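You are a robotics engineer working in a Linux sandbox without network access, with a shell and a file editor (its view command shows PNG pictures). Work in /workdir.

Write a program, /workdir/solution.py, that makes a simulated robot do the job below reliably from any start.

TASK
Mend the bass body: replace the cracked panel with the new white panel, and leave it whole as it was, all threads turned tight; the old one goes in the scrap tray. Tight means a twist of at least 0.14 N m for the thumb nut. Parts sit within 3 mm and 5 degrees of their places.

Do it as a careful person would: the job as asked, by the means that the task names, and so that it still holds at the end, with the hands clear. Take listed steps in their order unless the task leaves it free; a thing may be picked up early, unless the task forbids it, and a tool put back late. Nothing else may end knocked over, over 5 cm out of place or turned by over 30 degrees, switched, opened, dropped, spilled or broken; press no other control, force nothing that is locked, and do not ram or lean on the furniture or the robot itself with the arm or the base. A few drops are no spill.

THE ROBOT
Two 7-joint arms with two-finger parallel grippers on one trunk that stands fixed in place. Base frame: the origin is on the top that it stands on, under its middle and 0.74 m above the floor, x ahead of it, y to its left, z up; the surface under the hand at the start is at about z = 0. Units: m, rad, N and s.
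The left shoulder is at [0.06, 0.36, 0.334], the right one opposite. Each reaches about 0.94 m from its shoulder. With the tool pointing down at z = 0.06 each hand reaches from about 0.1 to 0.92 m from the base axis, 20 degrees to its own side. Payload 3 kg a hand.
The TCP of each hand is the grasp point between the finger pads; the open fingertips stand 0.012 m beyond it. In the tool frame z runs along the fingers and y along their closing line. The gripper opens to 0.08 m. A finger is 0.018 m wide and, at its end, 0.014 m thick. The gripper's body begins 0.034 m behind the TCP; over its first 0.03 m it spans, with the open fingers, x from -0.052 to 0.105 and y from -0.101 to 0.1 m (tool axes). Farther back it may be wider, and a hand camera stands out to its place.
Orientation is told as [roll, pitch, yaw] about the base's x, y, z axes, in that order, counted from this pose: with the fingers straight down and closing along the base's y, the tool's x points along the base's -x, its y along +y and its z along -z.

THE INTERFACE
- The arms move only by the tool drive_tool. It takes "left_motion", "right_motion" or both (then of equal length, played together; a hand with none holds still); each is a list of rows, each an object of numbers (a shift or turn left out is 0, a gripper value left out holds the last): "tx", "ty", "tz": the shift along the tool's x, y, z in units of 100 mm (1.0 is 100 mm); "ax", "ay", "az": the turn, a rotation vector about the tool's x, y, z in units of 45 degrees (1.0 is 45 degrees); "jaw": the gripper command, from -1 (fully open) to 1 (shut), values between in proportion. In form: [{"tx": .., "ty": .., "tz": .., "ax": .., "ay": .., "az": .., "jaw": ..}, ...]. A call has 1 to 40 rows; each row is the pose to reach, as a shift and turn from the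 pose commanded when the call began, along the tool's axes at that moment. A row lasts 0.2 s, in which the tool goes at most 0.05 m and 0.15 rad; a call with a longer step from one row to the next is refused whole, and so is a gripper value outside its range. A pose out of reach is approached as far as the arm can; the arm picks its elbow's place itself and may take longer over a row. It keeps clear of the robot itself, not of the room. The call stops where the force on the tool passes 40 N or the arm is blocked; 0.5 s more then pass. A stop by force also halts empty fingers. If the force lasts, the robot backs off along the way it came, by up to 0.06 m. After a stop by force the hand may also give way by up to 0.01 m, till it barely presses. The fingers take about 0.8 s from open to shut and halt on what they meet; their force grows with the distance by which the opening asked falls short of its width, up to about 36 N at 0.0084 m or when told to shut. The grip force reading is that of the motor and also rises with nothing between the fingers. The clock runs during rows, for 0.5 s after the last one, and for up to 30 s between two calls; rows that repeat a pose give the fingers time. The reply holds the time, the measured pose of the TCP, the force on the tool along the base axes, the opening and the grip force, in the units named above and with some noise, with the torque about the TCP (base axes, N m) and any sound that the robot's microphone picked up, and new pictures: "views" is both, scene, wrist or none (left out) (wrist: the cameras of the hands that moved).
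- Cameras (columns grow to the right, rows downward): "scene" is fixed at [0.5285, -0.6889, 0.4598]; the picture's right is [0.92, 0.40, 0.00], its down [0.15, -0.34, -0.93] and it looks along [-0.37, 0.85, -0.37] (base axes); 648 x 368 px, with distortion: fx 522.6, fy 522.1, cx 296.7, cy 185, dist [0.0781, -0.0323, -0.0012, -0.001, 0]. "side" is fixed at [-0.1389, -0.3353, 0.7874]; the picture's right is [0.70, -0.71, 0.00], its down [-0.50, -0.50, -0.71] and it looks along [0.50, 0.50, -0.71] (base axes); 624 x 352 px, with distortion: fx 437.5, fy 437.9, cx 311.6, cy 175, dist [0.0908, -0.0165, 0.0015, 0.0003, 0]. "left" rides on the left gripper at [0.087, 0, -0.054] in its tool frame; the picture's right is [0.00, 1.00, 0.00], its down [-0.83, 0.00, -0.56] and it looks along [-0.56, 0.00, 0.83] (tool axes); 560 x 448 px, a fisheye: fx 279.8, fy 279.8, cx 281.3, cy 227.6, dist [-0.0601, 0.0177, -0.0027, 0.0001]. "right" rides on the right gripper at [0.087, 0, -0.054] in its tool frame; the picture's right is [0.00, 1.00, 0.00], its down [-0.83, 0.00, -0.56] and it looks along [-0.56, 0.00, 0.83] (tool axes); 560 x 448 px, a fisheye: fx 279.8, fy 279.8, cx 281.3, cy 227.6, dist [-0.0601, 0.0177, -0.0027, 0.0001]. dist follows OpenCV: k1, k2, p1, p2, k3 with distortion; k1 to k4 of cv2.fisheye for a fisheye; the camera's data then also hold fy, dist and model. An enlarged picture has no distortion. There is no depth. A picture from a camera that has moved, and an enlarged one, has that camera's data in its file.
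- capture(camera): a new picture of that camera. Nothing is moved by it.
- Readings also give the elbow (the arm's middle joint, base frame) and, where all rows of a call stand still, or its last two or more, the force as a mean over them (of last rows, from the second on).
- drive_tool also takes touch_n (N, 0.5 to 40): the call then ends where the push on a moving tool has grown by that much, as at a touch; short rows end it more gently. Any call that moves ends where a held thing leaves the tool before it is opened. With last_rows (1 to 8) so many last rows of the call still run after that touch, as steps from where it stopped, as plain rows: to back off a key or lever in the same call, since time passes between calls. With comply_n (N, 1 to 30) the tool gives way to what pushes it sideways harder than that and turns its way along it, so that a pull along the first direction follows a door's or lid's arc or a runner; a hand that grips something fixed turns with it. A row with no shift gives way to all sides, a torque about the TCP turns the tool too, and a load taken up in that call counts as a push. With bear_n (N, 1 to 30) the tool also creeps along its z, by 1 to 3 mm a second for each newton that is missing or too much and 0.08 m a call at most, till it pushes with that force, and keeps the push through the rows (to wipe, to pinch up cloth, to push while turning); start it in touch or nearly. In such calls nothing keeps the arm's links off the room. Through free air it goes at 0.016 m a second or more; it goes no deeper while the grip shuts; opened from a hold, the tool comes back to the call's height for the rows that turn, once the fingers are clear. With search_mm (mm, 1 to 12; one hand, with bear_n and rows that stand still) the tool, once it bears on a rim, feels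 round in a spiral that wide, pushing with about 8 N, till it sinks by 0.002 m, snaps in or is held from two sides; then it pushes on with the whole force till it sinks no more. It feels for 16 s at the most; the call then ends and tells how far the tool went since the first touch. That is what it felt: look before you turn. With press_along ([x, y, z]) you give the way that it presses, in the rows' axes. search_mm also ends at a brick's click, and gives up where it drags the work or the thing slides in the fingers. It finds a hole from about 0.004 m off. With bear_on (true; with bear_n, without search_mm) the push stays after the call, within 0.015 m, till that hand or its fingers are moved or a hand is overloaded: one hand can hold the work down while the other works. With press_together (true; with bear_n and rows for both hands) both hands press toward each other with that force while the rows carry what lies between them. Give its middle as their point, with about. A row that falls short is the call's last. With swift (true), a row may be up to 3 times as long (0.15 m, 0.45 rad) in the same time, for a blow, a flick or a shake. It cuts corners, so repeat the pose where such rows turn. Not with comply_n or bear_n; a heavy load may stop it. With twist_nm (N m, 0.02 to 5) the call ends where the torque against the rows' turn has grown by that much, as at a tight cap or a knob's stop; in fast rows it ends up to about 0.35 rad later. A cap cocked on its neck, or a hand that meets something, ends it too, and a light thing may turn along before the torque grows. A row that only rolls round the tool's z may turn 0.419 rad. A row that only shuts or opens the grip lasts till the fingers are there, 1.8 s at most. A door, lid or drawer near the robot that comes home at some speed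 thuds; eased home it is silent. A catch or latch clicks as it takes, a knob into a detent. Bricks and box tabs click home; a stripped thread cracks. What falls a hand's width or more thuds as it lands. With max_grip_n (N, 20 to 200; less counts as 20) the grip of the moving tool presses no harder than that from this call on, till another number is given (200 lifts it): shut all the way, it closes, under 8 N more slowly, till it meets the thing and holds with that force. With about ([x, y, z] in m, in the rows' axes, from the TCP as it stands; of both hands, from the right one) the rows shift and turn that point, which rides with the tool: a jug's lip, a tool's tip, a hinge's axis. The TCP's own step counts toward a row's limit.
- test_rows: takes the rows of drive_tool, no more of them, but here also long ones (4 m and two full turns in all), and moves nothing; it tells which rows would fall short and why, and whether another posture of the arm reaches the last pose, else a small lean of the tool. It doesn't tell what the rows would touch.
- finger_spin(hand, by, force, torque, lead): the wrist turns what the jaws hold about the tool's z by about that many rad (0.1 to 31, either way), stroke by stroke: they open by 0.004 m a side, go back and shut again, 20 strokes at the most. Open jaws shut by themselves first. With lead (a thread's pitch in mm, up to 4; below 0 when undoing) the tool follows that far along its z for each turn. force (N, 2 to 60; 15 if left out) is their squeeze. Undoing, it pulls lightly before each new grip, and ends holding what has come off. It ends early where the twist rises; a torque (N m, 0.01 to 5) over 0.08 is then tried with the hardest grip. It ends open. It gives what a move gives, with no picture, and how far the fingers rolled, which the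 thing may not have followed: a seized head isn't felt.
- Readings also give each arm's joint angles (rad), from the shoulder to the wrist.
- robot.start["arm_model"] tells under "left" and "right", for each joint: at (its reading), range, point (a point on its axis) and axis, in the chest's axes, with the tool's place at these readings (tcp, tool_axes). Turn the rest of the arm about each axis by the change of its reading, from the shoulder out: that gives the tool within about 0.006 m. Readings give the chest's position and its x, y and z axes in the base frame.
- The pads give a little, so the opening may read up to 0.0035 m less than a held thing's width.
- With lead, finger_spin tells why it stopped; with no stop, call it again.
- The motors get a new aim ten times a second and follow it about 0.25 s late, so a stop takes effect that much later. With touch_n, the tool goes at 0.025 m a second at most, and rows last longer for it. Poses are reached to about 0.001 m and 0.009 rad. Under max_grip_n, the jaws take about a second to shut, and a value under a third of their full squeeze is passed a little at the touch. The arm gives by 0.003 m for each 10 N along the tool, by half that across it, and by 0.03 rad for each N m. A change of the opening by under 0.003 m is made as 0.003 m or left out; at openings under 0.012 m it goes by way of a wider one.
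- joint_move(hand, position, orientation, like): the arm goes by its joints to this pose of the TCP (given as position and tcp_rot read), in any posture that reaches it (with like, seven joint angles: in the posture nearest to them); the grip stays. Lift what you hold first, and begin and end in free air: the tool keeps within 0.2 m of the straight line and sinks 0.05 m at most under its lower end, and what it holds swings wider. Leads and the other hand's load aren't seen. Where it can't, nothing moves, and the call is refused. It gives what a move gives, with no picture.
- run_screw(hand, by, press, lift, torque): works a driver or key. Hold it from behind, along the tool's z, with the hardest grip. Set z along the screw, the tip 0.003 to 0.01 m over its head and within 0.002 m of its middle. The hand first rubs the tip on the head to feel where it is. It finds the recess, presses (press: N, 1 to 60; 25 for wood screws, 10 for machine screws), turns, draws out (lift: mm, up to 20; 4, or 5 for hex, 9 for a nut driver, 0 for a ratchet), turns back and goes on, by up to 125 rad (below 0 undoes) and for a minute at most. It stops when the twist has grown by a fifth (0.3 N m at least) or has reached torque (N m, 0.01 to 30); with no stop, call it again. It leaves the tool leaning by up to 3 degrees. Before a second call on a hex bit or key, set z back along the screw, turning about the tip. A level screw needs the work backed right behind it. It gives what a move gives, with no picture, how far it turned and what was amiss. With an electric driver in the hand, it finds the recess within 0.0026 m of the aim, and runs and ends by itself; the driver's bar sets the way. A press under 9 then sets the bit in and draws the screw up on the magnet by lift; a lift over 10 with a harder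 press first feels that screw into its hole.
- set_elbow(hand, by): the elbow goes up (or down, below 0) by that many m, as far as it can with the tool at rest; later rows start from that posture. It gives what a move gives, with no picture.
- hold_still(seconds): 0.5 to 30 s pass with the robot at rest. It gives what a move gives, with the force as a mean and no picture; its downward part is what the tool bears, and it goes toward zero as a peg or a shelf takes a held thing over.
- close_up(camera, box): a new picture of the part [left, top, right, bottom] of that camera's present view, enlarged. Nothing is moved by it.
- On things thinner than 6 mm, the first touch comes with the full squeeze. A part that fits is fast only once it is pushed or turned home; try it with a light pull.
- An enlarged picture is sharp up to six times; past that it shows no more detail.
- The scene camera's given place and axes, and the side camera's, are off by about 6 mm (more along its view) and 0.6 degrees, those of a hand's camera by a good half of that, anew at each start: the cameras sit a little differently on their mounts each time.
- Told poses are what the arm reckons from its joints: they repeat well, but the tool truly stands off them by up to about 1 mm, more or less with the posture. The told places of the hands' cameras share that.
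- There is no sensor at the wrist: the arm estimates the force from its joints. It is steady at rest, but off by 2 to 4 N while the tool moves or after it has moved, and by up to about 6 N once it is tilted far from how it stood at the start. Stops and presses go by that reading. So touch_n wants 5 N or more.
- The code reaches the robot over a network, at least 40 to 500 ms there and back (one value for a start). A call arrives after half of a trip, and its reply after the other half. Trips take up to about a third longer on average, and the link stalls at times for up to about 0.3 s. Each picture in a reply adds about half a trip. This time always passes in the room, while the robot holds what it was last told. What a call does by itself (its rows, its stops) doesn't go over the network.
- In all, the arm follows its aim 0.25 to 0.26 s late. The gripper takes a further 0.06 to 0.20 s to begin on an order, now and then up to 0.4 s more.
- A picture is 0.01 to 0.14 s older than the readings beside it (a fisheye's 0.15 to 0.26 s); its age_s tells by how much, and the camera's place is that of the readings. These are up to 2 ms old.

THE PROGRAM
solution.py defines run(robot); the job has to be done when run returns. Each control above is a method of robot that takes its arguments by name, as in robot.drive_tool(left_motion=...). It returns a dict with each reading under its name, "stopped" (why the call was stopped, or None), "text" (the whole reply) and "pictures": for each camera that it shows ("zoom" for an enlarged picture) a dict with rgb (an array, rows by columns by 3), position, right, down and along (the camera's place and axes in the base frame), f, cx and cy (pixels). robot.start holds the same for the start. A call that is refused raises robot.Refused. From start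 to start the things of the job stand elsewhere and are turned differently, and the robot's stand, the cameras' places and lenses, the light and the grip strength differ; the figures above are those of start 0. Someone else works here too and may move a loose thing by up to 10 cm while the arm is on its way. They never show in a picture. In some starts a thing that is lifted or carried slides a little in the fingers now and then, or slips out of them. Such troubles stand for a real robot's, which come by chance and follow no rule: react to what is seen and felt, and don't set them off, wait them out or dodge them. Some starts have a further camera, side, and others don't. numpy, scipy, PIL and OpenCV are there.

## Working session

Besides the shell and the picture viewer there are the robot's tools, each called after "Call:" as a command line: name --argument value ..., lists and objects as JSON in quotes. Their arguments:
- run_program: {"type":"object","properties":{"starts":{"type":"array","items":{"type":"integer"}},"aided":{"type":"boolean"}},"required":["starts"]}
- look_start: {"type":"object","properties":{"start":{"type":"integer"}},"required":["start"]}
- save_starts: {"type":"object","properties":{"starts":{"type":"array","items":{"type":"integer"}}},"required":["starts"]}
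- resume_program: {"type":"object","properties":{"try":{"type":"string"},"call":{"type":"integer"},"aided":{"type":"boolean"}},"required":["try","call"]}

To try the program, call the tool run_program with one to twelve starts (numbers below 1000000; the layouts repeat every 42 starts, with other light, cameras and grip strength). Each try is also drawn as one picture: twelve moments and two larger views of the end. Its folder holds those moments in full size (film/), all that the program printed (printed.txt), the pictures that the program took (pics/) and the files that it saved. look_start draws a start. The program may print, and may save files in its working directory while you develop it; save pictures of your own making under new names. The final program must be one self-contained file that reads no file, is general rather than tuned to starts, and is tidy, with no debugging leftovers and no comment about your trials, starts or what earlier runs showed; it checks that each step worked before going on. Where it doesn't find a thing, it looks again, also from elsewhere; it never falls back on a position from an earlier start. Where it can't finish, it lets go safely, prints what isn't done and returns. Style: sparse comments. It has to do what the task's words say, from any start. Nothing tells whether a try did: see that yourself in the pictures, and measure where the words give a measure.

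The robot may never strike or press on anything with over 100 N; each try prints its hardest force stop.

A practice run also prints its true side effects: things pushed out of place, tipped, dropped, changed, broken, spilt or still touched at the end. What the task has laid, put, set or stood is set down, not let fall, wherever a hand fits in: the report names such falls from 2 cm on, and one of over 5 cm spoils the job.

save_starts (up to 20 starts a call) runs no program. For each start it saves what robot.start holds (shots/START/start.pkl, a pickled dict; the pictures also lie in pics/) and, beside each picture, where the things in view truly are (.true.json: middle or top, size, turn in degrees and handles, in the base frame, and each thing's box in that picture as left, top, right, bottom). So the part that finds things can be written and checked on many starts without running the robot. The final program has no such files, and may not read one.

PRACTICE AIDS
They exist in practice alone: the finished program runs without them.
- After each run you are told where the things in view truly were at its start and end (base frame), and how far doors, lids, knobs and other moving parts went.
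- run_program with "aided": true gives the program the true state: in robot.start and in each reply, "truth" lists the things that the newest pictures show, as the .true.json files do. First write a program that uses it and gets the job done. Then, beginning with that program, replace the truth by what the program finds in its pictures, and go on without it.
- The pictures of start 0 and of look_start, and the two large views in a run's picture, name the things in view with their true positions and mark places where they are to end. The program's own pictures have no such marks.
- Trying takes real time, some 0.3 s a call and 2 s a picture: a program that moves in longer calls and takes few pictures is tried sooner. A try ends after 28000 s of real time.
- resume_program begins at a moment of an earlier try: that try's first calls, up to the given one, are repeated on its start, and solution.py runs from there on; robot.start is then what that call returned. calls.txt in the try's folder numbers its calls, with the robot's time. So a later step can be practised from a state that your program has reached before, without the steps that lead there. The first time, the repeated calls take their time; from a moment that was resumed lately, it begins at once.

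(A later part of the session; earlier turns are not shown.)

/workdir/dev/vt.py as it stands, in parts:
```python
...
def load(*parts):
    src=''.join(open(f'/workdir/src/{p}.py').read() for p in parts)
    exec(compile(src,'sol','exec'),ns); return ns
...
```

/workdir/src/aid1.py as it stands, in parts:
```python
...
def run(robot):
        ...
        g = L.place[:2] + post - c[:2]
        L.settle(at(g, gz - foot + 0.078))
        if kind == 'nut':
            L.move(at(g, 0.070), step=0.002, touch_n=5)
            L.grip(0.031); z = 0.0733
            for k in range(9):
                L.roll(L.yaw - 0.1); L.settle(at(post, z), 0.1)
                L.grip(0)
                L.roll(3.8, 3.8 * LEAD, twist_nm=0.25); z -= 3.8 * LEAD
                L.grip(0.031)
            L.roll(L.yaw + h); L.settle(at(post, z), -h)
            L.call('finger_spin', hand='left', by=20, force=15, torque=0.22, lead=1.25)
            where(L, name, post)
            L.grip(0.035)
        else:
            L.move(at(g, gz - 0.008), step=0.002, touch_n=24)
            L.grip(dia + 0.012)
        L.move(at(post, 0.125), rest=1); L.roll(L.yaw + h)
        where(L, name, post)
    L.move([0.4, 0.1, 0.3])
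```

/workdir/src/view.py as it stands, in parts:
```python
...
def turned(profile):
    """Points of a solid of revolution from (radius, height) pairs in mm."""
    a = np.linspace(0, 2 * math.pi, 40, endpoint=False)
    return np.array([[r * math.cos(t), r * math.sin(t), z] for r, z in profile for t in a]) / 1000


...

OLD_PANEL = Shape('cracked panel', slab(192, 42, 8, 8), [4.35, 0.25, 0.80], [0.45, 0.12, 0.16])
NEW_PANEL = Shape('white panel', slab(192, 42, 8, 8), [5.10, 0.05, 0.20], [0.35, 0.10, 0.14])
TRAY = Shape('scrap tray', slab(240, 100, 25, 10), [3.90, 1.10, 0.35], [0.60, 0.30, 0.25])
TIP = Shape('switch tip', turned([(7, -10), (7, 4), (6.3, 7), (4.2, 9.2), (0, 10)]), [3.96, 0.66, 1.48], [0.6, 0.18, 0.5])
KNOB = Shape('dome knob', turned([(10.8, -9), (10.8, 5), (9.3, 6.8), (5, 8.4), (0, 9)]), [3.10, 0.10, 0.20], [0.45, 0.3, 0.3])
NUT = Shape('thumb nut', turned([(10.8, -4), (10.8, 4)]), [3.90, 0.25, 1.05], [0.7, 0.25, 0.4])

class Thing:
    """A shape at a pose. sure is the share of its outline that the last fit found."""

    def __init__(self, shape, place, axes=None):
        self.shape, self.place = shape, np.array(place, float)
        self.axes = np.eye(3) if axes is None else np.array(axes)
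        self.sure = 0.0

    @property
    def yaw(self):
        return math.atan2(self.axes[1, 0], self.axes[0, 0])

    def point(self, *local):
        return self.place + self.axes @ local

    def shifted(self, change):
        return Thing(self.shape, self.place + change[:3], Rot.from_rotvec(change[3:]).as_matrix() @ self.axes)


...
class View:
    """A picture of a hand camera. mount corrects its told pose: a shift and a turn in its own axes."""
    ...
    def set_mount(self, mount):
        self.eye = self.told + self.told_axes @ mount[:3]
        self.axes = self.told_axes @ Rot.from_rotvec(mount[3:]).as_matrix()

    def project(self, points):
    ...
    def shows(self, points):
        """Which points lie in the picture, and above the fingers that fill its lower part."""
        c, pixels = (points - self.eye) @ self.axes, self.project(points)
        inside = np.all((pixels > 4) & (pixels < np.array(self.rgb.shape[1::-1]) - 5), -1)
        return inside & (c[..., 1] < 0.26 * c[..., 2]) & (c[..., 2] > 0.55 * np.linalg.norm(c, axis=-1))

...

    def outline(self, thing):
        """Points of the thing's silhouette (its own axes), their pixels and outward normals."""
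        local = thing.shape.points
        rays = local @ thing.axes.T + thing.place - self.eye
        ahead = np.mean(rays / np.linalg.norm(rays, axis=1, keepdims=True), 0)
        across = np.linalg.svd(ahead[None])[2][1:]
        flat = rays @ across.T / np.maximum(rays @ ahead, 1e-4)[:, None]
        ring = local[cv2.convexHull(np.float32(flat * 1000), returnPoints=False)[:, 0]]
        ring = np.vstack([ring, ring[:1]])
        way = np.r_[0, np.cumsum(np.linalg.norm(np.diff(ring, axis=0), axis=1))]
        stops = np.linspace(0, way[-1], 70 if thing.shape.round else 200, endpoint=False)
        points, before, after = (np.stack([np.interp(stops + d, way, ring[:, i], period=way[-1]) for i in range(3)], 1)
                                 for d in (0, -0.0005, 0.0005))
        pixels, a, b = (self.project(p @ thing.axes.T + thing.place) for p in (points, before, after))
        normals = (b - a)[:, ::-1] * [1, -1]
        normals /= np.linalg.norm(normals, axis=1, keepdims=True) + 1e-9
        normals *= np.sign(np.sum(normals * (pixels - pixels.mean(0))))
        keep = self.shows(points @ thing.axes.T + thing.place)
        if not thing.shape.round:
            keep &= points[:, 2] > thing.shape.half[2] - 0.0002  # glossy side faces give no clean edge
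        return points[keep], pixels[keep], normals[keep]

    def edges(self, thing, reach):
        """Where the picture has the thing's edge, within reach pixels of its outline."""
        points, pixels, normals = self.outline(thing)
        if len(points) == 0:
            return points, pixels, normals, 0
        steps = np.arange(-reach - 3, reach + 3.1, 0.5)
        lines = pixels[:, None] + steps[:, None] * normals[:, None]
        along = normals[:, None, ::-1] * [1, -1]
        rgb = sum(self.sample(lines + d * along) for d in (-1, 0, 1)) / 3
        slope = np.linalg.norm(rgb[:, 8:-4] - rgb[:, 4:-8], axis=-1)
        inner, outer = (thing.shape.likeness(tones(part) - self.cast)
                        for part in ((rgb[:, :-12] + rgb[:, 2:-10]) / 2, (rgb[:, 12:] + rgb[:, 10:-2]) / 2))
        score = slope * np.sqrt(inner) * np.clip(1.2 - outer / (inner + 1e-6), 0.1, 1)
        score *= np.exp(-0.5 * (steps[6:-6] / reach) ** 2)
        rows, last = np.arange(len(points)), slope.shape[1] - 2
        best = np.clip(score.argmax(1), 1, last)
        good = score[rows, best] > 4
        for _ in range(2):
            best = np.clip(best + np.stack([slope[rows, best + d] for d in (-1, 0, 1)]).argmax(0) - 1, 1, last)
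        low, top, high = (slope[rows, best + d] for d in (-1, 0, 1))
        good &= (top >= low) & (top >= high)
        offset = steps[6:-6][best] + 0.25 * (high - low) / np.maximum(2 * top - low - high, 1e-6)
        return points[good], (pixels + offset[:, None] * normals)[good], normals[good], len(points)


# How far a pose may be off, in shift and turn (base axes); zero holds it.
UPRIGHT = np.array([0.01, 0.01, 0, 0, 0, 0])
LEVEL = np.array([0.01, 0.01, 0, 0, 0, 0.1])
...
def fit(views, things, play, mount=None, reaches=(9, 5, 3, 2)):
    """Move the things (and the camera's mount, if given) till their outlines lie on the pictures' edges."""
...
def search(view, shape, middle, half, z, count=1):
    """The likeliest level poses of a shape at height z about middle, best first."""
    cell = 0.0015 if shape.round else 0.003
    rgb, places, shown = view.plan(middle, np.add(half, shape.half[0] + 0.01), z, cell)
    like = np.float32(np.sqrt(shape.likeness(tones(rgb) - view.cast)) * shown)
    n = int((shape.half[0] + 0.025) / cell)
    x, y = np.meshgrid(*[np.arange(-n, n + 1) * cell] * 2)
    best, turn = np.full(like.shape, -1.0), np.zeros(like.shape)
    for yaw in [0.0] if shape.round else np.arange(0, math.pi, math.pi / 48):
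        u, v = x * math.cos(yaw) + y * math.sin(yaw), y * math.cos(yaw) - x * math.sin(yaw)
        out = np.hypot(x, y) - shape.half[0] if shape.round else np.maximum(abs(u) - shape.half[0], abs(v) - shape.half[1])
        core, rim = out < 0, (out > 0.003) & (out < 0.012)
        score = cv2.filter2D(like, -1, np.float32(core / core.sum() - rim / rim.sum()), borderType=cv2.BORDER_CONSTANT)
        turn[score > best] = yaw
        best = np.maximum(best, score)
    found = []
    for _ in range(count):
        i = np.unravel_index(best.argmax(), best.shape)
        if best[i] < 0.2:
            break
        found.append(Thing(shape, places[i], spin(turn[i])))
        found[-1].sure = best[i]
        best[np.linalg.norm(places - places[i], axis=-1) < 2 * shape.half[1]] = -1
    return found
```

View /workdir/v/m.png

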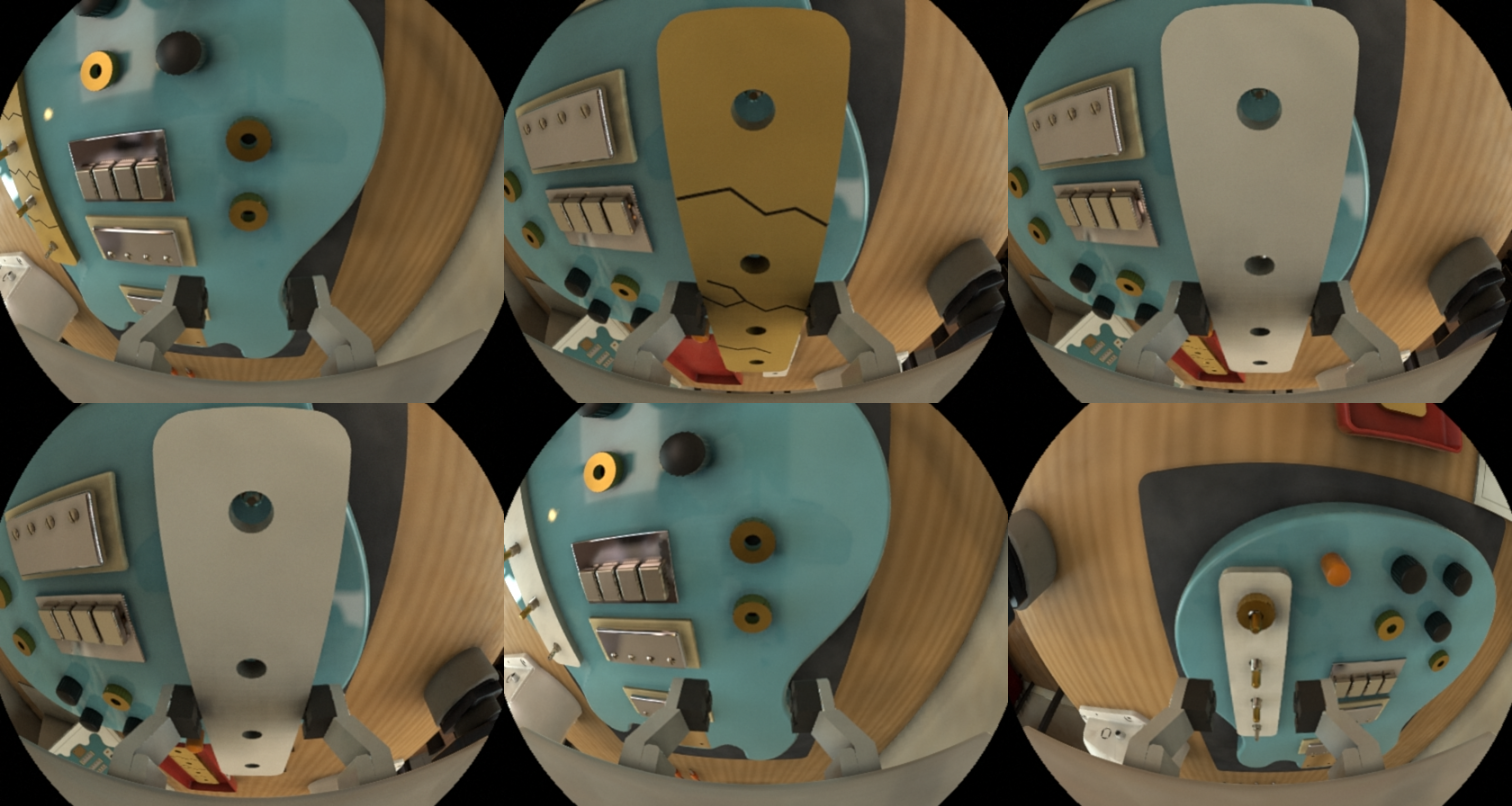

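```bash
cd /workdir; cat > src/hand.py <<'E'
"""Mend the bass body: swap the cracked control panel for the white one.

The left hand takes off the switch tip, knobs and thumb nuts, stands them on the body and puts them back;
the right hand moves the two panels. Things are found by fitting their outlines in the hand cameras' pictures.
"""
import math

import cv2
import numpy as np
from scipy.spatial.transform import Rotation as Rot

DOWN = np.diag([-1.0, 1.0, -1.0])
UP = np.array([0.0, 0.0, 1.0])
QUARTER = math.pi / 2


class Trouble(Exception):
    """A step did not work."""


class Slipped(Trouble):
    """The held thing has left the fingers."""


def turn(vector):
    return Rot.from_rotvec(vector).as_matrix()


def spin(angle):
    return turn([0, 0, angle])


def nearest(angle, to, period=2 * math.pi):
    return angle + period * round((to - angle) / period)


def at(p, z):
    return np.array([p[0], p[1], z])


def gap(a, b):
    return math.hypot(a[0] - b[0], a[1] - b[1])


def pose(place, yaw, lean=(0, 0)):
    """A pose of the tool: its place, its yaw (not wrapped) and its lean about the base's x and y."""
    return np.array([*place, yaw, *lean], float)


def axes_of(p):
    return turn([p[4], p[5], 0]) @ spin(p[3]) @ DOWN


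def pose_of(place, axes, near):
    m = axes @ DOWN
    yaw = nearest(math.atan2(m[1, 0] - m[0, 1], m[0, 0] + m[1, 1]), near)
    return pose(place, yaw, Rot.from_matrix(m @ spin(-yaw)).as_rotvec()[:2])


def raised(p, height):
    return p + [0, 0, height, 0, 0, 0]


def row(start, end):
    axes = axes_of(start)
    shift = axes.T @ (end[:3] - start[:3]) * 10
    twist = Rot.from_matrix(axes.T @ axes_of(end)).as_rotvec() / (math.pi / 4)
    return dict(zip(('tx', 'ty', 'tz', 'ax', 'ay', 'az'), map(float, (*shift, *twist))))


def jaw(opening):
    return {'jaw': float(1 - opening / 0.04)}


class Hand:
    """One arm with its camera. aim is the pose last commanded, load the width of what it holds."""

    def __init__(self, robot, side):
        self.robot, self.side, self.reply = robot, side, robot.start
        self.aim, self.load, self.mount = self.pose, None, np.zeros(6)

    def read(self, name):
        return np.array(self.reply[f'{self.side}_{name}'], float)

    @property
    def pose(self):
        q = self.read('joint angles')
        wound = (q[6] - q[0] - q[2]) * (1 if self.side == 'left' else -1)
        return pose_of(self.read('position'), Rot.from_euler('xyz', self.read('tcp_rot')).as_matrix() @ DOWN, wound)

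    @property
    def opening(self):
        return float(self.read('opening'))

    def call(self, name, **args):
        self.reply = getattr(self.robot, name)(**args)
        trace(self, name, args)  #DEV
        return self.reply['stopped']

    def drive(self, rows, end, **args):
        """Play rows that lead to the pose end; tells whether a touch or twist that was asked for ended them."""
        start = self.aim
        stopped = self.call('drive_tool', **{f'{self.side}_motion': rows}, **args)
        short = 'out of reach' in self.reply['text']
        now, scale = self.pose, np.array([1, 1, 1, 0.1, 0.1, 0.1])
        now[3] = nearest(now[3], start[3] + (end[3] - start[3]) / 2)
        felt = bool(stopped) and 'as was asked' in stopped
        if felt:
            way = (end - start) * scale
            end = start + (end - start) * ((now - start) * scale @ way) / (way @ way + 1e-12)
        if short or (stopped and not felt):
            self.aim = now
        else:
            self.aim = end + (0.3 * (now - end) if np.abs((now - end) * scale).max() < 0.002 else 0)
        if self.load and self.opening < self.load - 0.005:
            self.load = None
            raise Slipped('a part slipped from the fingers')
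        if short or (stopped and not felt):
            raise Trouble(f'the {self.side} hand ' + ('cannot reach there' if short else 'met something'))
        return felt

    def move(self, to, step=0.035, opening=None, rest=0, touch=None, picture=False):
        """Go straight to a pose; with touch (N), tells whether it touched on the way."""
        way = to - self.aim
        n = max(1, math.ceil(np.linalg.norm(way[:3]) / step), math.ceil((abs(way[3]) + math.hypot(*way[4:])) / 0.13))
        path = [self.aim + way * i / n for i in range(1, n + 1)] + [to] * rest
        while path:
            count = max(1, sum(abs(p[3] - self.aim[3]) < 2.9 for p in path[:40]))
            part, path = path[:count], path[count:]
            rows = [{**row(self.aim, p), **({} if opening is None else jaw(opening))} for p in part]
            args = {'touch_n': touch} if touch else {'views': 'wrist'} if picture and not path else {}
            if self.drive(rows, part[-1], **args):
                return True
        return False

    def settle(self, to, **args):
        self.move(to, rest=1, **args)
        for _ in range(2):
            if gap(self.pose, to) > 0.0008:
                self.move(to, rest=2)

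    def look(self, to, **args):
        self.move(to, rest=2, picture=True, **args)
        return View(self.reply['pictures'][self.side], self.mount)

    def reaches(self, poses):
        report = self.robot.test_rows(**{f'{self.side}_motion': [row(self.aim, p) for p in poses]})
        trace_test(report)  #DEV
        return 'would fall short' not in report['text']

    def open(self, opening):
        self.load = None
        self.drive([jaw(opening)], self.aim)

    def shut(self, width):
        self.drive([jaw(0)], self.aim)
        if not -0.004 < self.opening - width < 0.002:
            raise Trouble('the grasp missed')
        self.load = width

    def roll(self, angle, sink=0.0, step=0.41, before=(), after=(), **args):
        """Turn about the tool's z (above 0 clockwise) while going along it by sink."""
        n = max(1, math.ceil(abs(angle) / step))
        rows = [{'az': float(angle * i / n / (math.pi / 4)), 'tz': float(sink * 10 * i / n)} for i in range(1, n + 1)]
        rows = [*before, *rows, *({**rows[-1], **extra} for extra in after)]
        return self.drive(rows, self.aim - [0, 0, sink, angle, 0, 0], **args)
E
cat > src/dev.py <<'E'


_LOG = open('log.txt', 'w')
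_N = [0]
_T = {}
def log(*a):
    _LOG.write(' '.join(str(np.round(x, 4).tolist()) if isinstance(x, (np.ndarray, float, np.floating)) else str(x) for x in a) + '\n'); _LOG.flush()
def trace_test(r):
    _N[0] += 1; log(f'  #{_N[0]} test', r['text'][:150])
def trace(h, name, args):
    r = h.reply; _N[0] += 1
    a = {k: v for k, v in args.items() if not k.endswith('motion') and k != 'hand'}
    heard = [l[:140] for l in r['text'].split('\n') if 'heard' in l or 'short' in l]
    p = h.pose; held = ''
    ts = [t for t in r.get('truth', []) if 'centre' in t]
    if ts:
        t = min(ts, key=lambda t: np.linalg.norm(np.array(t['centre']) - p[:3] + [0, 0, 0.008]))
        if h.load: held = f"HELD {t['name']} {np.round(axes_of(p).T @ (t['centre'] - p[:3]) * 1000).astype(int).tolist()} y{t['yaw']:.0f} t{t['tilt']}"
        _T['all'] = ts
    log(f"  #{_N[0]} t{r['time_s']} {h.side[0]}", p[:3], np.round(p[3:], 3), 'F', h.read('ft_force'), 'Mz', h.read('moment')[2], 'op', h.opening, h.read('finger_force'), *a.values(), str(r['stopped'] or '')[:90], heard or '', held)
def seen(tag, t):
    if t is None: return log('SEE', tag, None)
    ts = [k for k in _T.get('all', []) if k['name'] == t.shape.name]; e = ''
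    if ts:
        k = min(ts, key=lambda k: np.linalg.norm(k['centre'] - t.place)); e = f"err {np.round((t.place - k['centre']) * 1000, 1).tolist()} true yaw {k['yaw']} tilt {k['tilt']}"
    log('SEE', tag, t.shape.name, t.place, 'yaw', round(math.degrees(t.yaw), 1), 'tilt', round(math.degrees(math.acos(min(1, t.axes[2, 2])))), 'sure', round(t.sure, 2), 'sw', round(getattr(t, 'swell', 0), 2), e)
E
python3 - <<'E'
s=open('/workdir/src/view.py').read()
s=s.replace("turned([(7, -10), (7, 4), (6.3, 7), (4.2, 9.2), (0, 10)])","turned([(7, -10), (6.9, 6.3), (5.8, 8), (3, 9.4), (0, 10)])")
s=s.replace("turned([(10.8, -9), (10.8, 5), (9.3, 6.8), (5, 8.4), (0, 9)])","turned([(10.7, -9), (10.5, 6.3), (7, 7.9), (0, 9)])")
s=s.replace("[3.90, 0.25, 1.05], [0.7, 0.25, 0.4]","[4.10, 0.28, 1.10], [0.9, 0.22, 0.42]")
s=s.replace("OLD_PANEL = Shape","POSTS = (-0.072, -0.024, 0.024, 0.072)  # along a panel; the first is the switch\nHOLE = 0.0046\nOLD_PANEL = Shape")
s=s.replace('''    def __init__(self, shape, place, axes=None):
        self.shape, self.place = shape, np.array(place, float)
''','''    def __init__(self, shape, place, axes=None, holes=()):
        self.shape, self.place, self.holes = shape, np.array(place, float), holes
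''')
s=s.replace('"""A shape at a pose. sure is','"""A shape at a pose, with the holes that show in it. sure is')
s=s.replace("Thing(self.shape, self.place + change[:3], Rot.from_rotvec(change[3:]).as_matrix() @ self.axes)","Thing(self.shape, self.point(*change[:3]), self.axes @ turn(change[3:]), self.holes)")
s=s.replace("self.told_axes @ Rot.from_rotvec(mount[3:]).as_matrix()","self.told_axes @ turn(mount[3:])")
a=s.index("    def outline"); b=s.index("    def edges")
s=s[:a]+'''    def trace(self, thing, ring, count, side):
        """Points along a closed line of the thing, with their pixels and normals (outward for side 1)."""
        ring = np.vstack([ring, ring[:1]])
        way = np.r_[0, np.cumsum(np.linalg.norm(np.diff(ring, axis=0), axis=1))]
        stops = np.linspace(0, way[-1], count, endpoint=False)
        points, before, after = (np.stack([np.interp((stops + d) % way[-1], way, c) for c in ring.T], 1)
                                 for d in (0, -0.0005, 0.0005))
        pixels, a, b = (self.project(p @ thing.axes.T + thing.place) for p in (points, before, after))
        normals = (b - a)[:, ::-1] * [1, -1]
        normals /= np.linalg.norm(normals, axis=1, keepdims=True) + 1e-9
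        return points, pixels, normals * side * np.sign(np.sum(normals * (pixels - pixels.mean(0))))

    def outline(self, thing):
        """The shown points of the thing's silhouette (in its own axes), their pixels and outward normals."""
        shape = thing.shape
        rays = shape.points @ thing.axes.T + thing.place - self.eye
        ahead = np.mean(rays / np.linalg.norm(rays, axis=1, keepdims=True), 0)
        flat = rays @ np.linalg.svd(ahead[None])[2][1:].T / np.maximum(rays @ ahead, 1e-4)[:, None]
        hull = shape.points[cv2.convexHull(np.float32(flat * 1000), returnPoints=False)[:, 0]]
        lines = [self.trace(thing, hull, 70 if shape.round else 200, 1)]
        lines += [self.trace(thing, turned([(HOLE * 1000, 4)]) + [u, 0, 0], 20, -1) for u in thing.holes]
        points, pixels, normals = (np.vstack(part) for part in zip(*lines))
        clear_of_foot = points[:, 2] * thing.axes[2, 2] > -0.8 * shape.half[2]  # shadows and reflections blur it
        keep = self.shows(points @ thing.axes.T + thing.place) & clear_of_foot
        return points[keep], pixels[keep], normals[keep]

'''+s[b:]
s=s.replace("# How far a pose may be off, in shift and turn (base axes); zero holds it.","# How far a pose may be off, in shift and turn along its own axes; zero holds it.")
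s=s.replace("best, turn = np.full","best, angle = np.full").replace("turn[score > best]","angle[score > best]").replace("spin(turn[i])","spin(angle[i])")
open('/workdir/src/view.py','w').write(s)
E
python3 dev/v1.py | grep -v -E "coarse|L3|single"; python3 - <<'E'
import pickle,numpy as np
A=[pickle.load(open(f'/workdir/shots/{s}/start.pkl','rb')) for s in range(46)]
for k in ('left_position','right_position','left_tcp_rot','right_tcp_rot'):
    v=np.array([a[k] for a in A]); print(k,v.min(0),v.max(0))
E
```

```text
   L [-0.26 -0.16  0.  ] 89.91 0.82 0.09 mount [ 3.43  0.91  0.66  2.71 -2.33 -4.09] 1.2
       [-0.05  0.06 -0.42] 0.96 0.18 | [-0.17  0.16 -0.32] 0.94 0.19 | [-0.01  0.16 -0.28] 0.96 0.11 | [-0.04 -0.06  0.32] 0.89 -0.32 |
   R [-0.05 -0.02  0.  ] 89.98 0.76 0.23 mount [ 0.53 -1.42  5.62 -3.8   1.46  0.71] 2.04
   L [0.49 0.29 0.  ] 90.01 0.81 0.17 mount [ 0.43 -1.09 -0.72 -4.74  0.84 -0.12] 0.96
       [-0.02 -0.07 -0.08] 0.93 0.12 | [-0.05 -0.02 -0.08] 0.96 0.12 | [-0.2  -0.18 -0.02] 0.93 0.18 | [-0.02  0.09  0.64] 0.84 -0.26 |
   R [-0.42  0.17  0.  ] 89.9 0.77 0.06 mount [ 1.09 -2.6   1.07  0.8   1.75  0.48] 1.41
   L [-0.97 -0.14  0.  ] 90.15 0.81 0.05 mount [ 2.08  1.35 -4.31  4.36 -0.25 -1.57] 0.99
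       [-0.02 -0.03 -0.3 ] 0.96 0.12 | [-0.07  0.04 -0.42] 0.97 0.20 | [-0.09 -0.08 -0.32] 0.96 0.17 | [-0.04  0.05  0.15] 0.84 -0.17 |
   R [-0.    0.19  0.  ] 89.98 0.76 0.19 mount [-2.16 -2.21  4.74 -3.34 -3.35 -0.38] 1.48
   L [0.41 0.54 0.  ] 90.1 0.81 0.14 mount [-1.18  0.18 -1.53 -1.74 -2.47 -1.05] 0.86
       [-0.05  0.01 -0.21] 0.90 0.20 | [-0.16  0.14 -0.32] 0.92 0.22 | [-0.1   0.17 -0.22] 0.92 0.16 | [-0.12 -0.17  0.26] 0.92 -0.34 |
   R [0.31 0.16 0.  ] 90.05 0.75 -0.06 mount [ 1.54  1.66  3.49 -3.38  0.88 -0.6 ] 1.29
   L [-0.88 -0.02  0.  ] 90.08 0.82 0.15 mount [ 0.54 -1.51 -1.14  2.21 -1.05 -1.22] 0.84
       [ 0.02 -0.09 -0.26] 0.92 0.19 | [-0.04  0.   -0.22] 0.93 0.27 | [ 0.09 -0.06 -0.24] 0.94 0.23 | [-0.07 -0.11  0.1 ] 0.77 -0.10 |
   R [ 0.24 -0.62  0.  ] 90.37 0.75 0.1 mount [-1.48 -2.21  0.62 -5.29  2.44  2.77] 1.26
   L [ 0.05 -0.41  0.  ] 89.76 0.81 0.19 mount [-1.29 -1.72  0.01 -5.4  -0.08  0.8 ] 1.05
       [-0.04  0.11  0.2 ] 0.93 0.16 | [-0.11  0.24  0.06] 0.94 0.17 | [-0.16  0.25 -0.08] 0.95 0.29 | [0.07 0.07 0.68] 0.88 -0.23 |
   R [-0.37  0.05  0.  ] 89.75 0.8 -0.09 mount [ 3.61  0.87 -2.19  0.37  2.49 -1.15] 1.7
left_position [0.4239 0.0209 0.255 ] [0.6703 0.4647 0.3641]
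right_position [ 0.4323 -0.4779  0.2554] [ 0.6455 -0.0415  0.3621]
left_tcp_rot [-0.002 -0.002 -0.004] [0.002 0.003 0.002]
right_tcp_rot [-0.002 -0.002 -0.002] [0.002 0.002 0.004]
```

```bash
cd /workdir; cat > src/job.py <<'E'


BODY_TOP = 0.044
PANEL_MIDDLE = BODY_TOP + 0.004
TRAY_FLOOR = 0.004
GRIP = 0.014  # of the TCP over the foot of what it takes: the fingertips stay 2 mm clear
CLEAR = 0.083  # of a carried thing's foot over the posts
LOOK = 0.12
LEAD = 0.00125 / (2 * math.pi)
STROKE = 4.0
THREAD = 39.5  # rad from the seat till a nut is free
TIGHT = 0.22
NUT_FREE = 0.0600  # foot of a nut that rests on its stud
PANEL_JAWS = 0.049
LOOSE = np.array([0.01, 0.01, 0.003, 0, 0, 0])
TILTED = np.array([0.01, 0.01, 0.005, 0.03, 0.03, 0.05])
IN_HAND = np.array([0.008, 0.0007, 0.004, 0.01, 0.1, 0.01])


class Part:
    """A control part: its post, the height of its foot when fitted, and its spot on the body (panel's axes)."""

    def __init__(self, shape, post, seat, spot):
        self.shape, self.post, self.seat, self.spot = shape, post, seat, spot
        self.width = 2 * shape.half[0] - 0.001
        self.place, self.dropped = None, False
        self.name = shape.name + (f' {post}' if post else '')


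def over(place, yaw, z):
    """The pose that puts the hand's camera straight above a place."""
    return pose(at(place, z) + spin(yaw) @ [0.087, 0, 0], yaw)


class Job:
    def __init__(self, robot):
        self.left, self.right = Hand(robot, 'left'), Hand(robot, 'right')
        self.parts = [Part(TIP, 0, 0.057, (-0.040, -0.185)),
                      Part(KNOB, 1, 0.062, (0.005, -0.185)),
                      Part(KNOB, 2, 0.062, (0.050, -0.185)),
                      Part(KNOB, 3, 0.062, (0.095, -0.135)),
                      Part(NUT, 1, 0.052, (0.050, -0.135)),
                      Part(NUT, 2, 0.052, (0.050, -0.085)),
                      Part(NUT, 3, 0.052, (0.095, -0.085))]
        self.panel = None  # on the body, as the left hand sees it
        self.slack = [np.zeros(3) for _ in POSTS]  # of each post in its hole
        self.posts = self.tray = None  # as the right hand sees them
        self.last_seen = {}

    # The body, for the left hand

    @property
    def yaw(self):
        return nearest(self.panel.yaw, -QUARTER, math.pi)

    def post(self, part):
        return self.panel.point(POSTS[part.post], 0, 0) + self.slack[part.post]

    def find_panel(self, shape):
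        for middle in ([0.30, -0.08], [0.32, -0.22], [0.40, -0.05], [0.32, 0.05]):
            view = self.left.look(pose(at(middle, 0.30), -QUARTER))
            found = [fit([view], [guess], LEVEL)[0] for guess in search(view, shape, middle, (0.25, 0.25), PANEL_MIDDLE, 3)]
            for panel in sorted(found, key=lambda thing: -thing.sure):
                seen('find_panel', panel)  #DEV
                if panel.sure > 0.5:
                    yaw = nearest(panel.yaw, self.panel.yaw if self.panel else QUARTER, math.pi)
                    return Thing(shape, panel.place, spin(yaw))
        raise Trouble(f'the {shape.name} was not found on the body')

    def calibrate(self, hand, panel, poses):
        """Learn how the hand's camera sits from looks at the panel from several sides."""
        views = [hand.look(p) for p in poses if hand.reaches([p])]
        (panel,), mount = fit(views, [panel], LEVEL, np.zeros(6), reaches=(24, 16, 12, 8, 5, 3, 2))
        seen('calibrate', panel); log('MOUNT', mount * 1000, len(views))  #DEV
        if len(views) < 3 or panel.sure < 0.6:
            raise Trouble(f'the {hand.side} camera could not be checked on the panel')
        hand.mount = mount
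        return panel, views

    def survey(self):
        self.panel = self.find_panel(OLD_PANEL)
        yaws = self.yaw + np.array([QUARTER, 0, -QUARTER, -2.6])
        self.panel, views = self.calibrate(self.left, self.panel, [pose(at(self.panel.place, 0.15), y) for y in yaws])
        ends = fit(views, [Thing(TIP, self.panel.point(u, 0, 0.019)) for u in (POSTS[0], POSTS[-1])], UPRIGHT)
        if ends[1].sure > ends[0].sure:
            self.panel.axes = spin(self.panel.yaw + math.pi)
        self.left.move(pose(at(self.panel.place, 0.15), self.yaw))

    def watch_post(self, part, z, **args):
        """Look at a post from close by, and follow the body if it has shifted."""
        for _ in range(2):
            view = self.left.look(pose(at(self.post(part), z) + spin(self.yaw) @ [0.04, 0, 0], self.yaw), **args)
            panel, = fit([view], [self.panel], LEVEL * [1, 1, 0, 0, 0, 0.1])
            seen('watch', panel)  #DEV
            if panel.sure > 0.6 and gap(panel.place, self.panel.place) < 0.004:
                self.panel = panel
                return view
            self.panel = self.find_panel(self.panel.shape)
            view = self.left.look(pose(at(self.panel.place, 0.15), self.yaw))
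            self.panel, = fit([view], [self.panel], LEVEL)
        raise Trouble('the panel is not seen well on the body')

    # Loose control parts

    def inspect(self, part, guess):
        hand = self.left
        views = [hand.look(over(guess.place, self.yaw, LOOK), opening=part.width + 0.013)]
        thing, = fit(views, [guess], UPRIGHT)
        seen('inspect1', thing)  #DEV
        if thing.sure < 0.4:
            return None
        views.append(hand.look(pose(at(thing.place, LOOK), self.yaw)))
        thing, = fit(views, [thing], LOOSE)
        seen('inspect2', thing)  #DEV
        return thing if thing.sure > 0.6 else None

    def find(self, part):
        standing = BODY_TOP + part.shape.half[2]
        thing = None if part.dropped else self.inspect(part, Thing(part.shape, at(part.place, standing)))
        others = [p.place for p in self.parts if p is not part and p.shape is part.shape and p.place is not None]
        for z, half in ((0.16, 0.09), (0.28, 0.2)):
            if thing:
                break
            view = self.left.look(pose(at(part.place, z), self.yaw))
            for guess in search(view, part.shape, part.place, (half, half), standing, 5):
                seen('cand', guess)  #DEV
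                if not thing and all(gap(guess.place, other) > 0.015 for other in others):
                    thing = self.inspect(part, guess)
        if not thing:
            raise Trouble(f'the {part.name} was not found')
        part.place, part.dropped = thing.place, False
        return thing

    def take(self, part, place, foot):
        """Grip an upright part; tells how far its middle is from the TCP."""
        hand, grip = self.left, pose(at(place, foot + GRIP), self.yaw)
        hand.move(pose(at(place, max(foot + GRIP + 0.02, 0.097)), self.yaw), opening=part.width + 0.013)
        hand.settle(raised(grip, 0.015))
        if hand.move(grip, step=0.005, touch=10) and hand.pose[2] > grip[2] + 0.002:
            raise Trouble(f'a finger met something at the {part.name}')
        across = axes_of(hand.aim)[:, 0]
        offset = across * ((place - hand.pose[:3]) @ across)
        hand.shut(part.width)
        return offset

    def stand(self, part):
        """Carry the held part to its spot on the body and set it down."""
        hand, spot = self.left, self.panel.point(*part.spot, 0)
        hand.move(pose(at(hand.aim, CLEAR + GRIP), self.yaw), step=0.01)
        hand.move(pose(at(spot, CLEAR + GRIP), self.yaw))
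        hand.move(pose(at(spot, BODY_TOP + GRIP + 0.016), self.yaw))
        if not hand.move(pose(at(spot, BODY_TOP + GRIP - 0.006), self.yaw), step=0.002, touch=5):
            raise Trouble(f'the {part.name} found no rest')
        hand.open(part.width + 0.013)
        part.place, part.dropped = spot, False
        thing, = fit([hand.look(pose(at(spot, LOOK), self.yaw))],
                     [Thing(part.shape, at(spot, BODY_TOP + part.shape.half[2]))], UPRIGHT)
        seen('stood', thing)  #DEV
        if thing.sure < 0.5:
            part.dropped = True
            raise Trouble(f'the {part.name} does not stand')
        part.place = thing.place

    # Threads

    def strokes(self, part, count, way):
        """Turn a nut stroke by stroke (way 1 tightens); tells whether it got tight."""
        hand, post = self.left, self.post(part)
        start = math.atan2(post[1] - 0.36, post[0] - 0.06) - 0.8 + way * STROKE / 2
        z = part.seat + GRIP + (way > 0) * STROKE * LEAD
        hand.open(0.031)
        hand.settle(pose(at(post, z), hand.aim[3]), step=0.005)
        for _ in range(count):
            hand.load = None
            hand.roll(hand.aim[3] - start, hand.aim[2] - z, before=[jaw(0.031)], after=[{}, {}, jaw(0)])
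            if abs(hand.opening - part.width) > 0.003:
                raise Trouble(f'the fingers do not hold the {part.name}')
            if hand.roll(way * STROKE, way * STROKE * LEAD, **({'twist_nm': 0.25} if way > 0 else {})):
                return True
        return False

    def unscrew(self, part):
        hand = self.left
        for count in (math.ceil(THREAD / STROKE), 1, 2, 4, 6):
            self.strokes(part, count, -1)
            hand.roll(hand.aim[3] - self.yaw + 1.5, hand.aim[2] - NUT_FREE - GRIP, before=[jaw(0.031)], after=[{}])
            hand.shut(part.width)
            hand.roll(-1.5, -1.5 * LEAD)
            if not hand.move(raised(hand.aim, 0.008), step=0.002, touch=9):
                return
        raise Trouble(f'the {part.name} does not come off')

    def screw_on(self, part):
        hand = self.left
        self.strokes(part, int(THREAD / STROKE - 0.7), 1)
        for _ in range(3):
            hand.open(0.031)
            hand.roll(hand.aim[3] - self.yaw)
            hand.settle(pose(at(self.post(part), part.seat + GRIP + 0.002), self.yaw), step=0.005)
            stopped = hand.call('finger_spin', hand='left', by=10, force=15, torque=TIGHT, lead=1.25)
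            hand.aim = hand.pose
            hand.open(0.034)
            if 'torque asked' in (stopped or ''):
                hand.move(pose(at(hand.aim, LOOK), hand.aim[3]))
                hand.roll(hand.aim[3] - self.yaw)
                return
        raise Trouble(f'the {part.name} does not get tight')

    # Control parts off and on

    def take_off(self, part):
        hand = self.left
        if part.place is not None:
            thing = self.find(part)
            self.take(part, thing.place, thing.place[2] - part.shape.half[2])
            return self.stand(part)
        view = self.watch_post(part, LOOK, opening=part.width + 0.013)
        if part.shape is NUT:
            hand.move(pose(at(self.post(part), CLEAR + GRIP), self.yaw))
            self.unscrew(part)
        else:
            thing, = fit([view], [Thing(part.shape, at(self.post(part), part.seat + part.shape.half[2]))], UPRIGHT)
            seen('on post', thing)  #DEV
            if thing.sure < 0.5:
                raise Trouble(f'the {part.name} is not on its post')
            self.slack[part.post] += at(thing.place - self.post(part), 0)
            self.take(part, thing.place, part.seat)
        hand.move(pose(at(hand.aim, CLEAR + GRIP - 0.005), hand.aim[3]), step=0.005)
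        self.stand(part)

    def thread_on(self, part, offset):
        """Lower the held part onto its post, feeling for the bore along the one way it can slide in the fingers."""
        hand = self.left
        hand.move(pose(at(hand.aim, CLEAR + GRIP), self.yaw), step=0.015)
        self.watch_post(part, CLEAR + GRIP)
        entered = (NUT_FREE + 0.007 if part.shape is NUT else 0.067) + GRIP
        end = (NUT_FREE - 0.006 if part.shape is NUT else part.seat + 0.002) + GRIP
        for shift in (0, 0.0015, -0.0015, 0.003, -0.003):
            place = self.post(part) - offset + spin(self.yaw) @ [shift, 0, 0]
            hand.settle(pose(at(place, CLEAR + GRIP - 0.003), self.yaw))
            hand.move(pose(at(place, end), self.yaw), step=0.002, touch=6)
            log('THREAD', part.name, shift, hand.pose[2], entered)  #DEV
            if hand.pose[2] < entered:
                return
            hand.move(pose(at(hand.aim, CLEAR + GRIP - 0.003), self.yaw))
        raise Trouble(f'the {part.name} does not go onto its post')

    def press(self, part):
        hand = self.left
        for force in (22, 30):
            hand.move(pose(at(hand.aim, part.seat + GRIP - 0.02), self.yaw), step=0.002, touch=force)
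            if 'snap' in hand.reply['text']:
                hand.open(part.width + 0.013)
                hand.move(pose(at(hand.aim, LOOK), self.yaw))
                return
        raise Trouble(f'the {part.name} does not snap home')

    def fitted(self, part):
        """The part as seen on its post from two sides, or None."""
        views = [self.watch_post(part, LOOK), self.left.look(pose(at(self.post(part), LOOK) - spin(self.yaw) @ [0.01, 0, 0], self.yaw))]
        thing, = fit(views, [Thing(part.shape, at(self.post(part), part.seat + part.shape.half[2]))], LOOSE)
        seen('fitted', thing)  #DEV
        return thing if thing.sure > 0.5 and gap(thing.place, self.post(part)) < 0.004 else None

    def put_on(self, part):
        thing = self.find(part)
        self.thread_on(part, self.take(part, thing.place, thing.place[2] - part.shape.half[2]))
        if part.shape is NUT:
            self.screw_on(part)
        else:
            self.press(part)
        part.place = None
        thing = self.fitted(part)
        if not thing or thing.place[2] - part.shape.half[2] > part.seat + 0.002:
            raise Trouble(f'the {part.name} is not seated')
        if part.shape is NUT:
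            self.slack[part.post] += at(thing.place - self.post(part), 0)
            self.slack[0] = self.slack[part.post].copy()

    # The panels, for the right hand

    def locate(self, shape, heights):
        """Find the tray or a loose panel from high up."""
        hand, near = self.right, self.last_seen.get(shape, self.posts.point(0.3, -0.03, 0))
        for shift in ((0, -0.04), (0.05, 0.06), (0, -0.18), (0.1, -0.1)):
            stand = pose([max(near[0] + shift[0], 0.32), near[1] + shift[1], 0.32], QUARTER)
            if not hand.reaches([stand]):
                continue
            view, found = hand.look(stand), []
            for z in heights:
                for guess in search(view, shape, near, (0.22, 0.2), z, 2):
                    guess.holes = POSTS if shape is not TRAY else ()
                    found += fit([view], [guess], LEVEL + [0, 0, 0.003, 0, 0, 0] * np.array(shape is not TRAY))
            best = max(found, key=lambda thing: thing.sure, default=None)
            seen('locate', best)  #DEV
            if best and best.sure > 0.5:
                self.last_seen[shape] = best.place
                return Thing(shape, best.place, spin(nearest(best.yaw, QUARTER, math.pi)), best.holes)
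        raise Trouble(f'the {shape.name} was not found')

    def holding(self, panel, along):
        """The tool's pose on a panel, so far along it from its middle."""
        return pose_of(panel.point(along, 0, GRIP - 0.004), panel.axes @ DOWN, QUARTER)

    def choose_hold(self, panel, goal):
        hand = self.right
        for along in sorted(np.arange(-0.06, 0.061, 0.012), key=abs):
            ends = [self.holding(panel, along), self.holding(goal, along)]
            path = [pose(at(p, z), p[3], p[4:]) for p in ends for z in (0.14, p[2] - 0.004, 0.14)]
            if all(gap(p, (0.06, -0.36)) > 0.31 for p in ends) and hand.reaches(path):
                return along
        raise Trouble(f'the {panel.shape.name} is out of reach')

    def take_panel(self, panel, goal, play):
        """Look closely at a panel, grip it where both it and its goal are in reach, and tell how it sits in the tool."""
        hand, along, views = self.right, self.choose_hold(panel, goal), []
        for height in (0.11, 0.045):
            grip = self.holding(panel, along)
            views.append(hand.look(raised(grip, height), opening=PANEL_JAWS))
            before, (panel,) = panel, fit(views, [panel], play, reaches=(14, 9, 5, 3, 2))
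            seen('take_panel', panel)  #DEV
            if panel.sure < 0.6 or gap(panel.place, before.place) > 0.008:
                raise Trouble(f'the {panel.shape.name} is not where it was')
        grip = self.holding(panel, along)
        hand.settle(raised(grip, 0.018))
        if hand.move(grip, step=0.005, touch=10) and hand.pose[2] > grip[2] + 0.002:
            raise Trouble(f'a finger met something at the {panel.shape.name}')
        hand.shut(0.042)
        return panel, Thing(panel.shape, [along, 0, GRIP - 0.004], DOWN, POSTS)

    def watch_held(self, held, to):
        """Go to a pose and measure there how the panel sits in the tool."""
        view = self.right.look(to)
        now = self.right.pose
        axes = axes_of(now)
        guess = Thing(held.shape, now[:3] + axes @ held.place, axes @ held.axes, POSTS)
        best, = fit([view], [guess], IN_HAND, reaches=(16, 9, 5, 3, 2))
        if best.sure < 0.8:
            tries = [guess.shifted(np.array([u, 0, 0, 0, b, 0])) for u in (0, -0.008, 0.008, -0.016, 0.016) for b in (0, -0.15, 0.15)]
            best = max([best] + [fit([view], [t], IN_HAND, reaches=(16, 9, 5, 3, 2))[0] for t in tries], key=lambda t: t.sure)
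        seen('held', best)  #DEV
        if best.sure < 0.5:
            raise Trouble(f'the {held.shape.name} is not seen well in the hand')
        return view, Thing(held.shape, axes.T @ (best.place - now[:3]), axes.T @ best.axes, POSTS)

    def placing(self, held, goal):
        """The tool's pose that brings the held panel to its goal."""
        axes = goal.axes @ held.axes.T
        return pose_of(goal.place - axes @ held.place, axes, QUARTER)

    def in_tray(self, level=0):
        return Thing(OLD_PANEL, at(self.tray.place, TRAY_FLOOR + 0.004 + 0.008 * level), self.tray.axes, POSTS)

    def lay_in_tray(self, held, level=0):
        hand = self.right
        view, held = self.watch_held(held, raised(self.placing(held, self.in_tray(level)), max(hand.aim[2] - 0.018, 0.05)))
        tray, = fit([view], [self.tray], LEVEL)
        seen('tray', tray)  #DEV
        if tray.sure < 0.35 or gap(tray.place, self.tray.place) > 0.006:
            tray = self.locate(TRAY, [0.0125])
        self.tray = tray
        down = self.placing(held, self.in_tray(level))
        hand.move(raised(down, 0.04))
        if not hand.move(raised(down, -0.008), step=0.003, touch=6) or hand.pose[2] > down[2] + 0.006:
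            raise Trouble(f'the {held.shape.name} does not reach the floor of the tray')
        hand.open(PANEL_JAWS)
        view = hand.look(raised(hand.aim, 0.11))
        goal = self.in_tray(level)
        panel, = fit([view], [Thing(held.shape, goal.place, goal.axes, POSTS)], TILTED, reaches=(14, 9, 5, 3, 2))
        seen('laid', panel)  #DEV
        self.last_seen[held.shape] = panel.place
        if panel.sure < 0.5 or np.linalg.norm(panel.place - goal.place) > 0.015:
            raise Trouble(f'the {held.shape.name} does not lie in the tray')

    def ready_right(self):
        near = self.panel.place + [0.045, 0.045, 0]
        self.right.move(pose(at(near, 0.25), 0))
        panel = Thing(OLD_PANEL, self.panel.place, spin(nearest(self.panel.yaw, QUARTER, math.pi)))
        poses = [pose(at(near, 0.16), panel.yaw + a) for a in (-QUARTER, 0, QUARTER)]
        self.posts, _ = self.calibrate(self.right, panel, poses + [over(panel.place, panel.yaw, 0.15)])

    def scrap_old_panel(self):
        hand = self.right
        self.tray = self.locate(TRAY, [0.0125])
        if OLD_PANEL in self.last_seen:
            _, held = self.take_panel(self.locate(OLD_PANEL, [0.004, 0.025, PANEL_MIDDLE]), self.in_tray(), TILTED)
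        else:
            self.posts, held = self.take_panel(self.posts, self.in_tray(), LEVEL)
        self.last_seen[OLD_PANEL] = hand.aim[:3]
        hand.move(pose(at(hand.aim, CLEAR + GRIP), hand.aim[3]), step=0.005)
        self.lay_in_tray(held)

    def fit_new_panel(self):
        hand = self.right
        _, held = self.take_panel(self.locate(NEW_PANEL, [0.012, PANEL_MIDDLE]), self.posts, TILTED)
        hand.move(pose(at(hand.aim, CLEAR + GRIP), hand.aim[3]), step=0.01)
        hover = CLEAR - BODY_TOP
        for shift in ((0, 0), (0, 0), (0.001, 0), (-0.001, 0), (0, 0.001), (0, -0.001), (0.003, 0), (-0.003, 0)):
            _, held = self.watch_held(held, raised(self.placing(held, self.posts), hover))
            down = self.placing(held, self.posts.shifted(np.array([*shift, 0, 0, 0, 0])))
            hand.settle(raised(down, hover - 0.004))
            hand.move(raised(down, -0.006), step=0.002, touch=7)
            log('INSERT', shift, hand.pose[2] - down[2])  #DEV
            if hand.pose[2] < down[2] + 0.003:
                break
            hand.move(raised(down, hover), step=0.01)
        else:
            raise Trouble('the white panel does not go over the posts')
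        hand.open(PANEL_JAWS + 0.004)
        views = [hand.look(raised(hand.aim, 0.045)), hand.look(raised(hand.aim, 0.06))]
        panel, = fit(views, [Thing(NEW_PANEL, self.posts.place, self.posts.axes)], TILTED)
        seen('mounted', panel)  #DEV
        if panel.sure < 0.6 or np.linalg.norm(panel.place - self.posts.place) > 0.003:
            raise Trouble('the white panel does not lie on the body')
        self.panel.shape = NEW_PANEL

    # The whole job

    def rest(self, hand):
        hand.move(pose(at(hand.aim, 0.36), hand.aim[3]))
        if hand is self.right:
            hand.move(pose([0.45, -0.48, 0.36], 0))
        else:
            hand.move(pose([0.42, 0.30, 0.38], 0))
            hand.move(pose([0.15, 0.78, 0.38], 0.8))

    def attempt(self, hand, step, *part):
        for _ in range(3):
            try:
                return step(*part)
            except Trouble as trouble:
                log('TROUBLE', step.__name__, trouble)  #DEV
                last = trouble
                if isinstance(trouble, Slipped):
                    if part:
                        part[0].place, part[0].dropped = hand.aim[:3], True
                    else:
                        self.last_seen[OLD_PANEL if step == self.scrap_old_panel else NEW_PANEL] = hand.aim[:3]
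                if hand.load and part:
                    self.stand(*part)
                elif hand.load:
                    raise
                hand.open(hand.opening + 0.008)
                hand.move(pose(at(hand.aim, max(hand.aim[2], LOOK)), hand.aim[3]))
        raise last

    def do(self):
        left, right = self.left, self.right
        left.move(pose(at(left.aim, 0.36), left.aim[3]))
        self.rest(right)
        self.attempt(left, self.survey)
        for part in self.parts:
            self.attempt(left, self.take_off, part)
        self.rest(left)
        for step in (self.ready_right, self.scrap_old_panel, self.fit_new_panel):
            self.attempt(right, step)
        self.rest(right)
        left.move(pose([0.42, 0.30, 0.38], 0))
        left.move(pose(at(self.panel.place, 0.25), self.yaw))
        self.slack = [np.zeros(3) for _ in POSTS]
        for part in reversed(self.parts):
            self.attempt(left, self.put_on, part)
        left.move(pose(at(left.aim, 0.3), left.aim[3]))


def run(robot):
    try:
        Job(robot).do()
        print('Done.')
    except Trouble as trouble:
        print('Not done:', trouble)
E
cat > build.sh <<'E'
#!/bin/bash
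cd /workdir
if [ "$1" = final ]; then cat src/hand.py src/view.py src/job.py | grep -v '#DEV' > solution.py
else cat src/hand.py src/dev.py src/view.py src/job.py $1 > solution.py; fi
python3 -m py_compile solution.py && python3 -m pyflakes solution.py 2>/dev/null
true
E
chmod +x build.sh; ./build.sh
```

```text
(no output)
```

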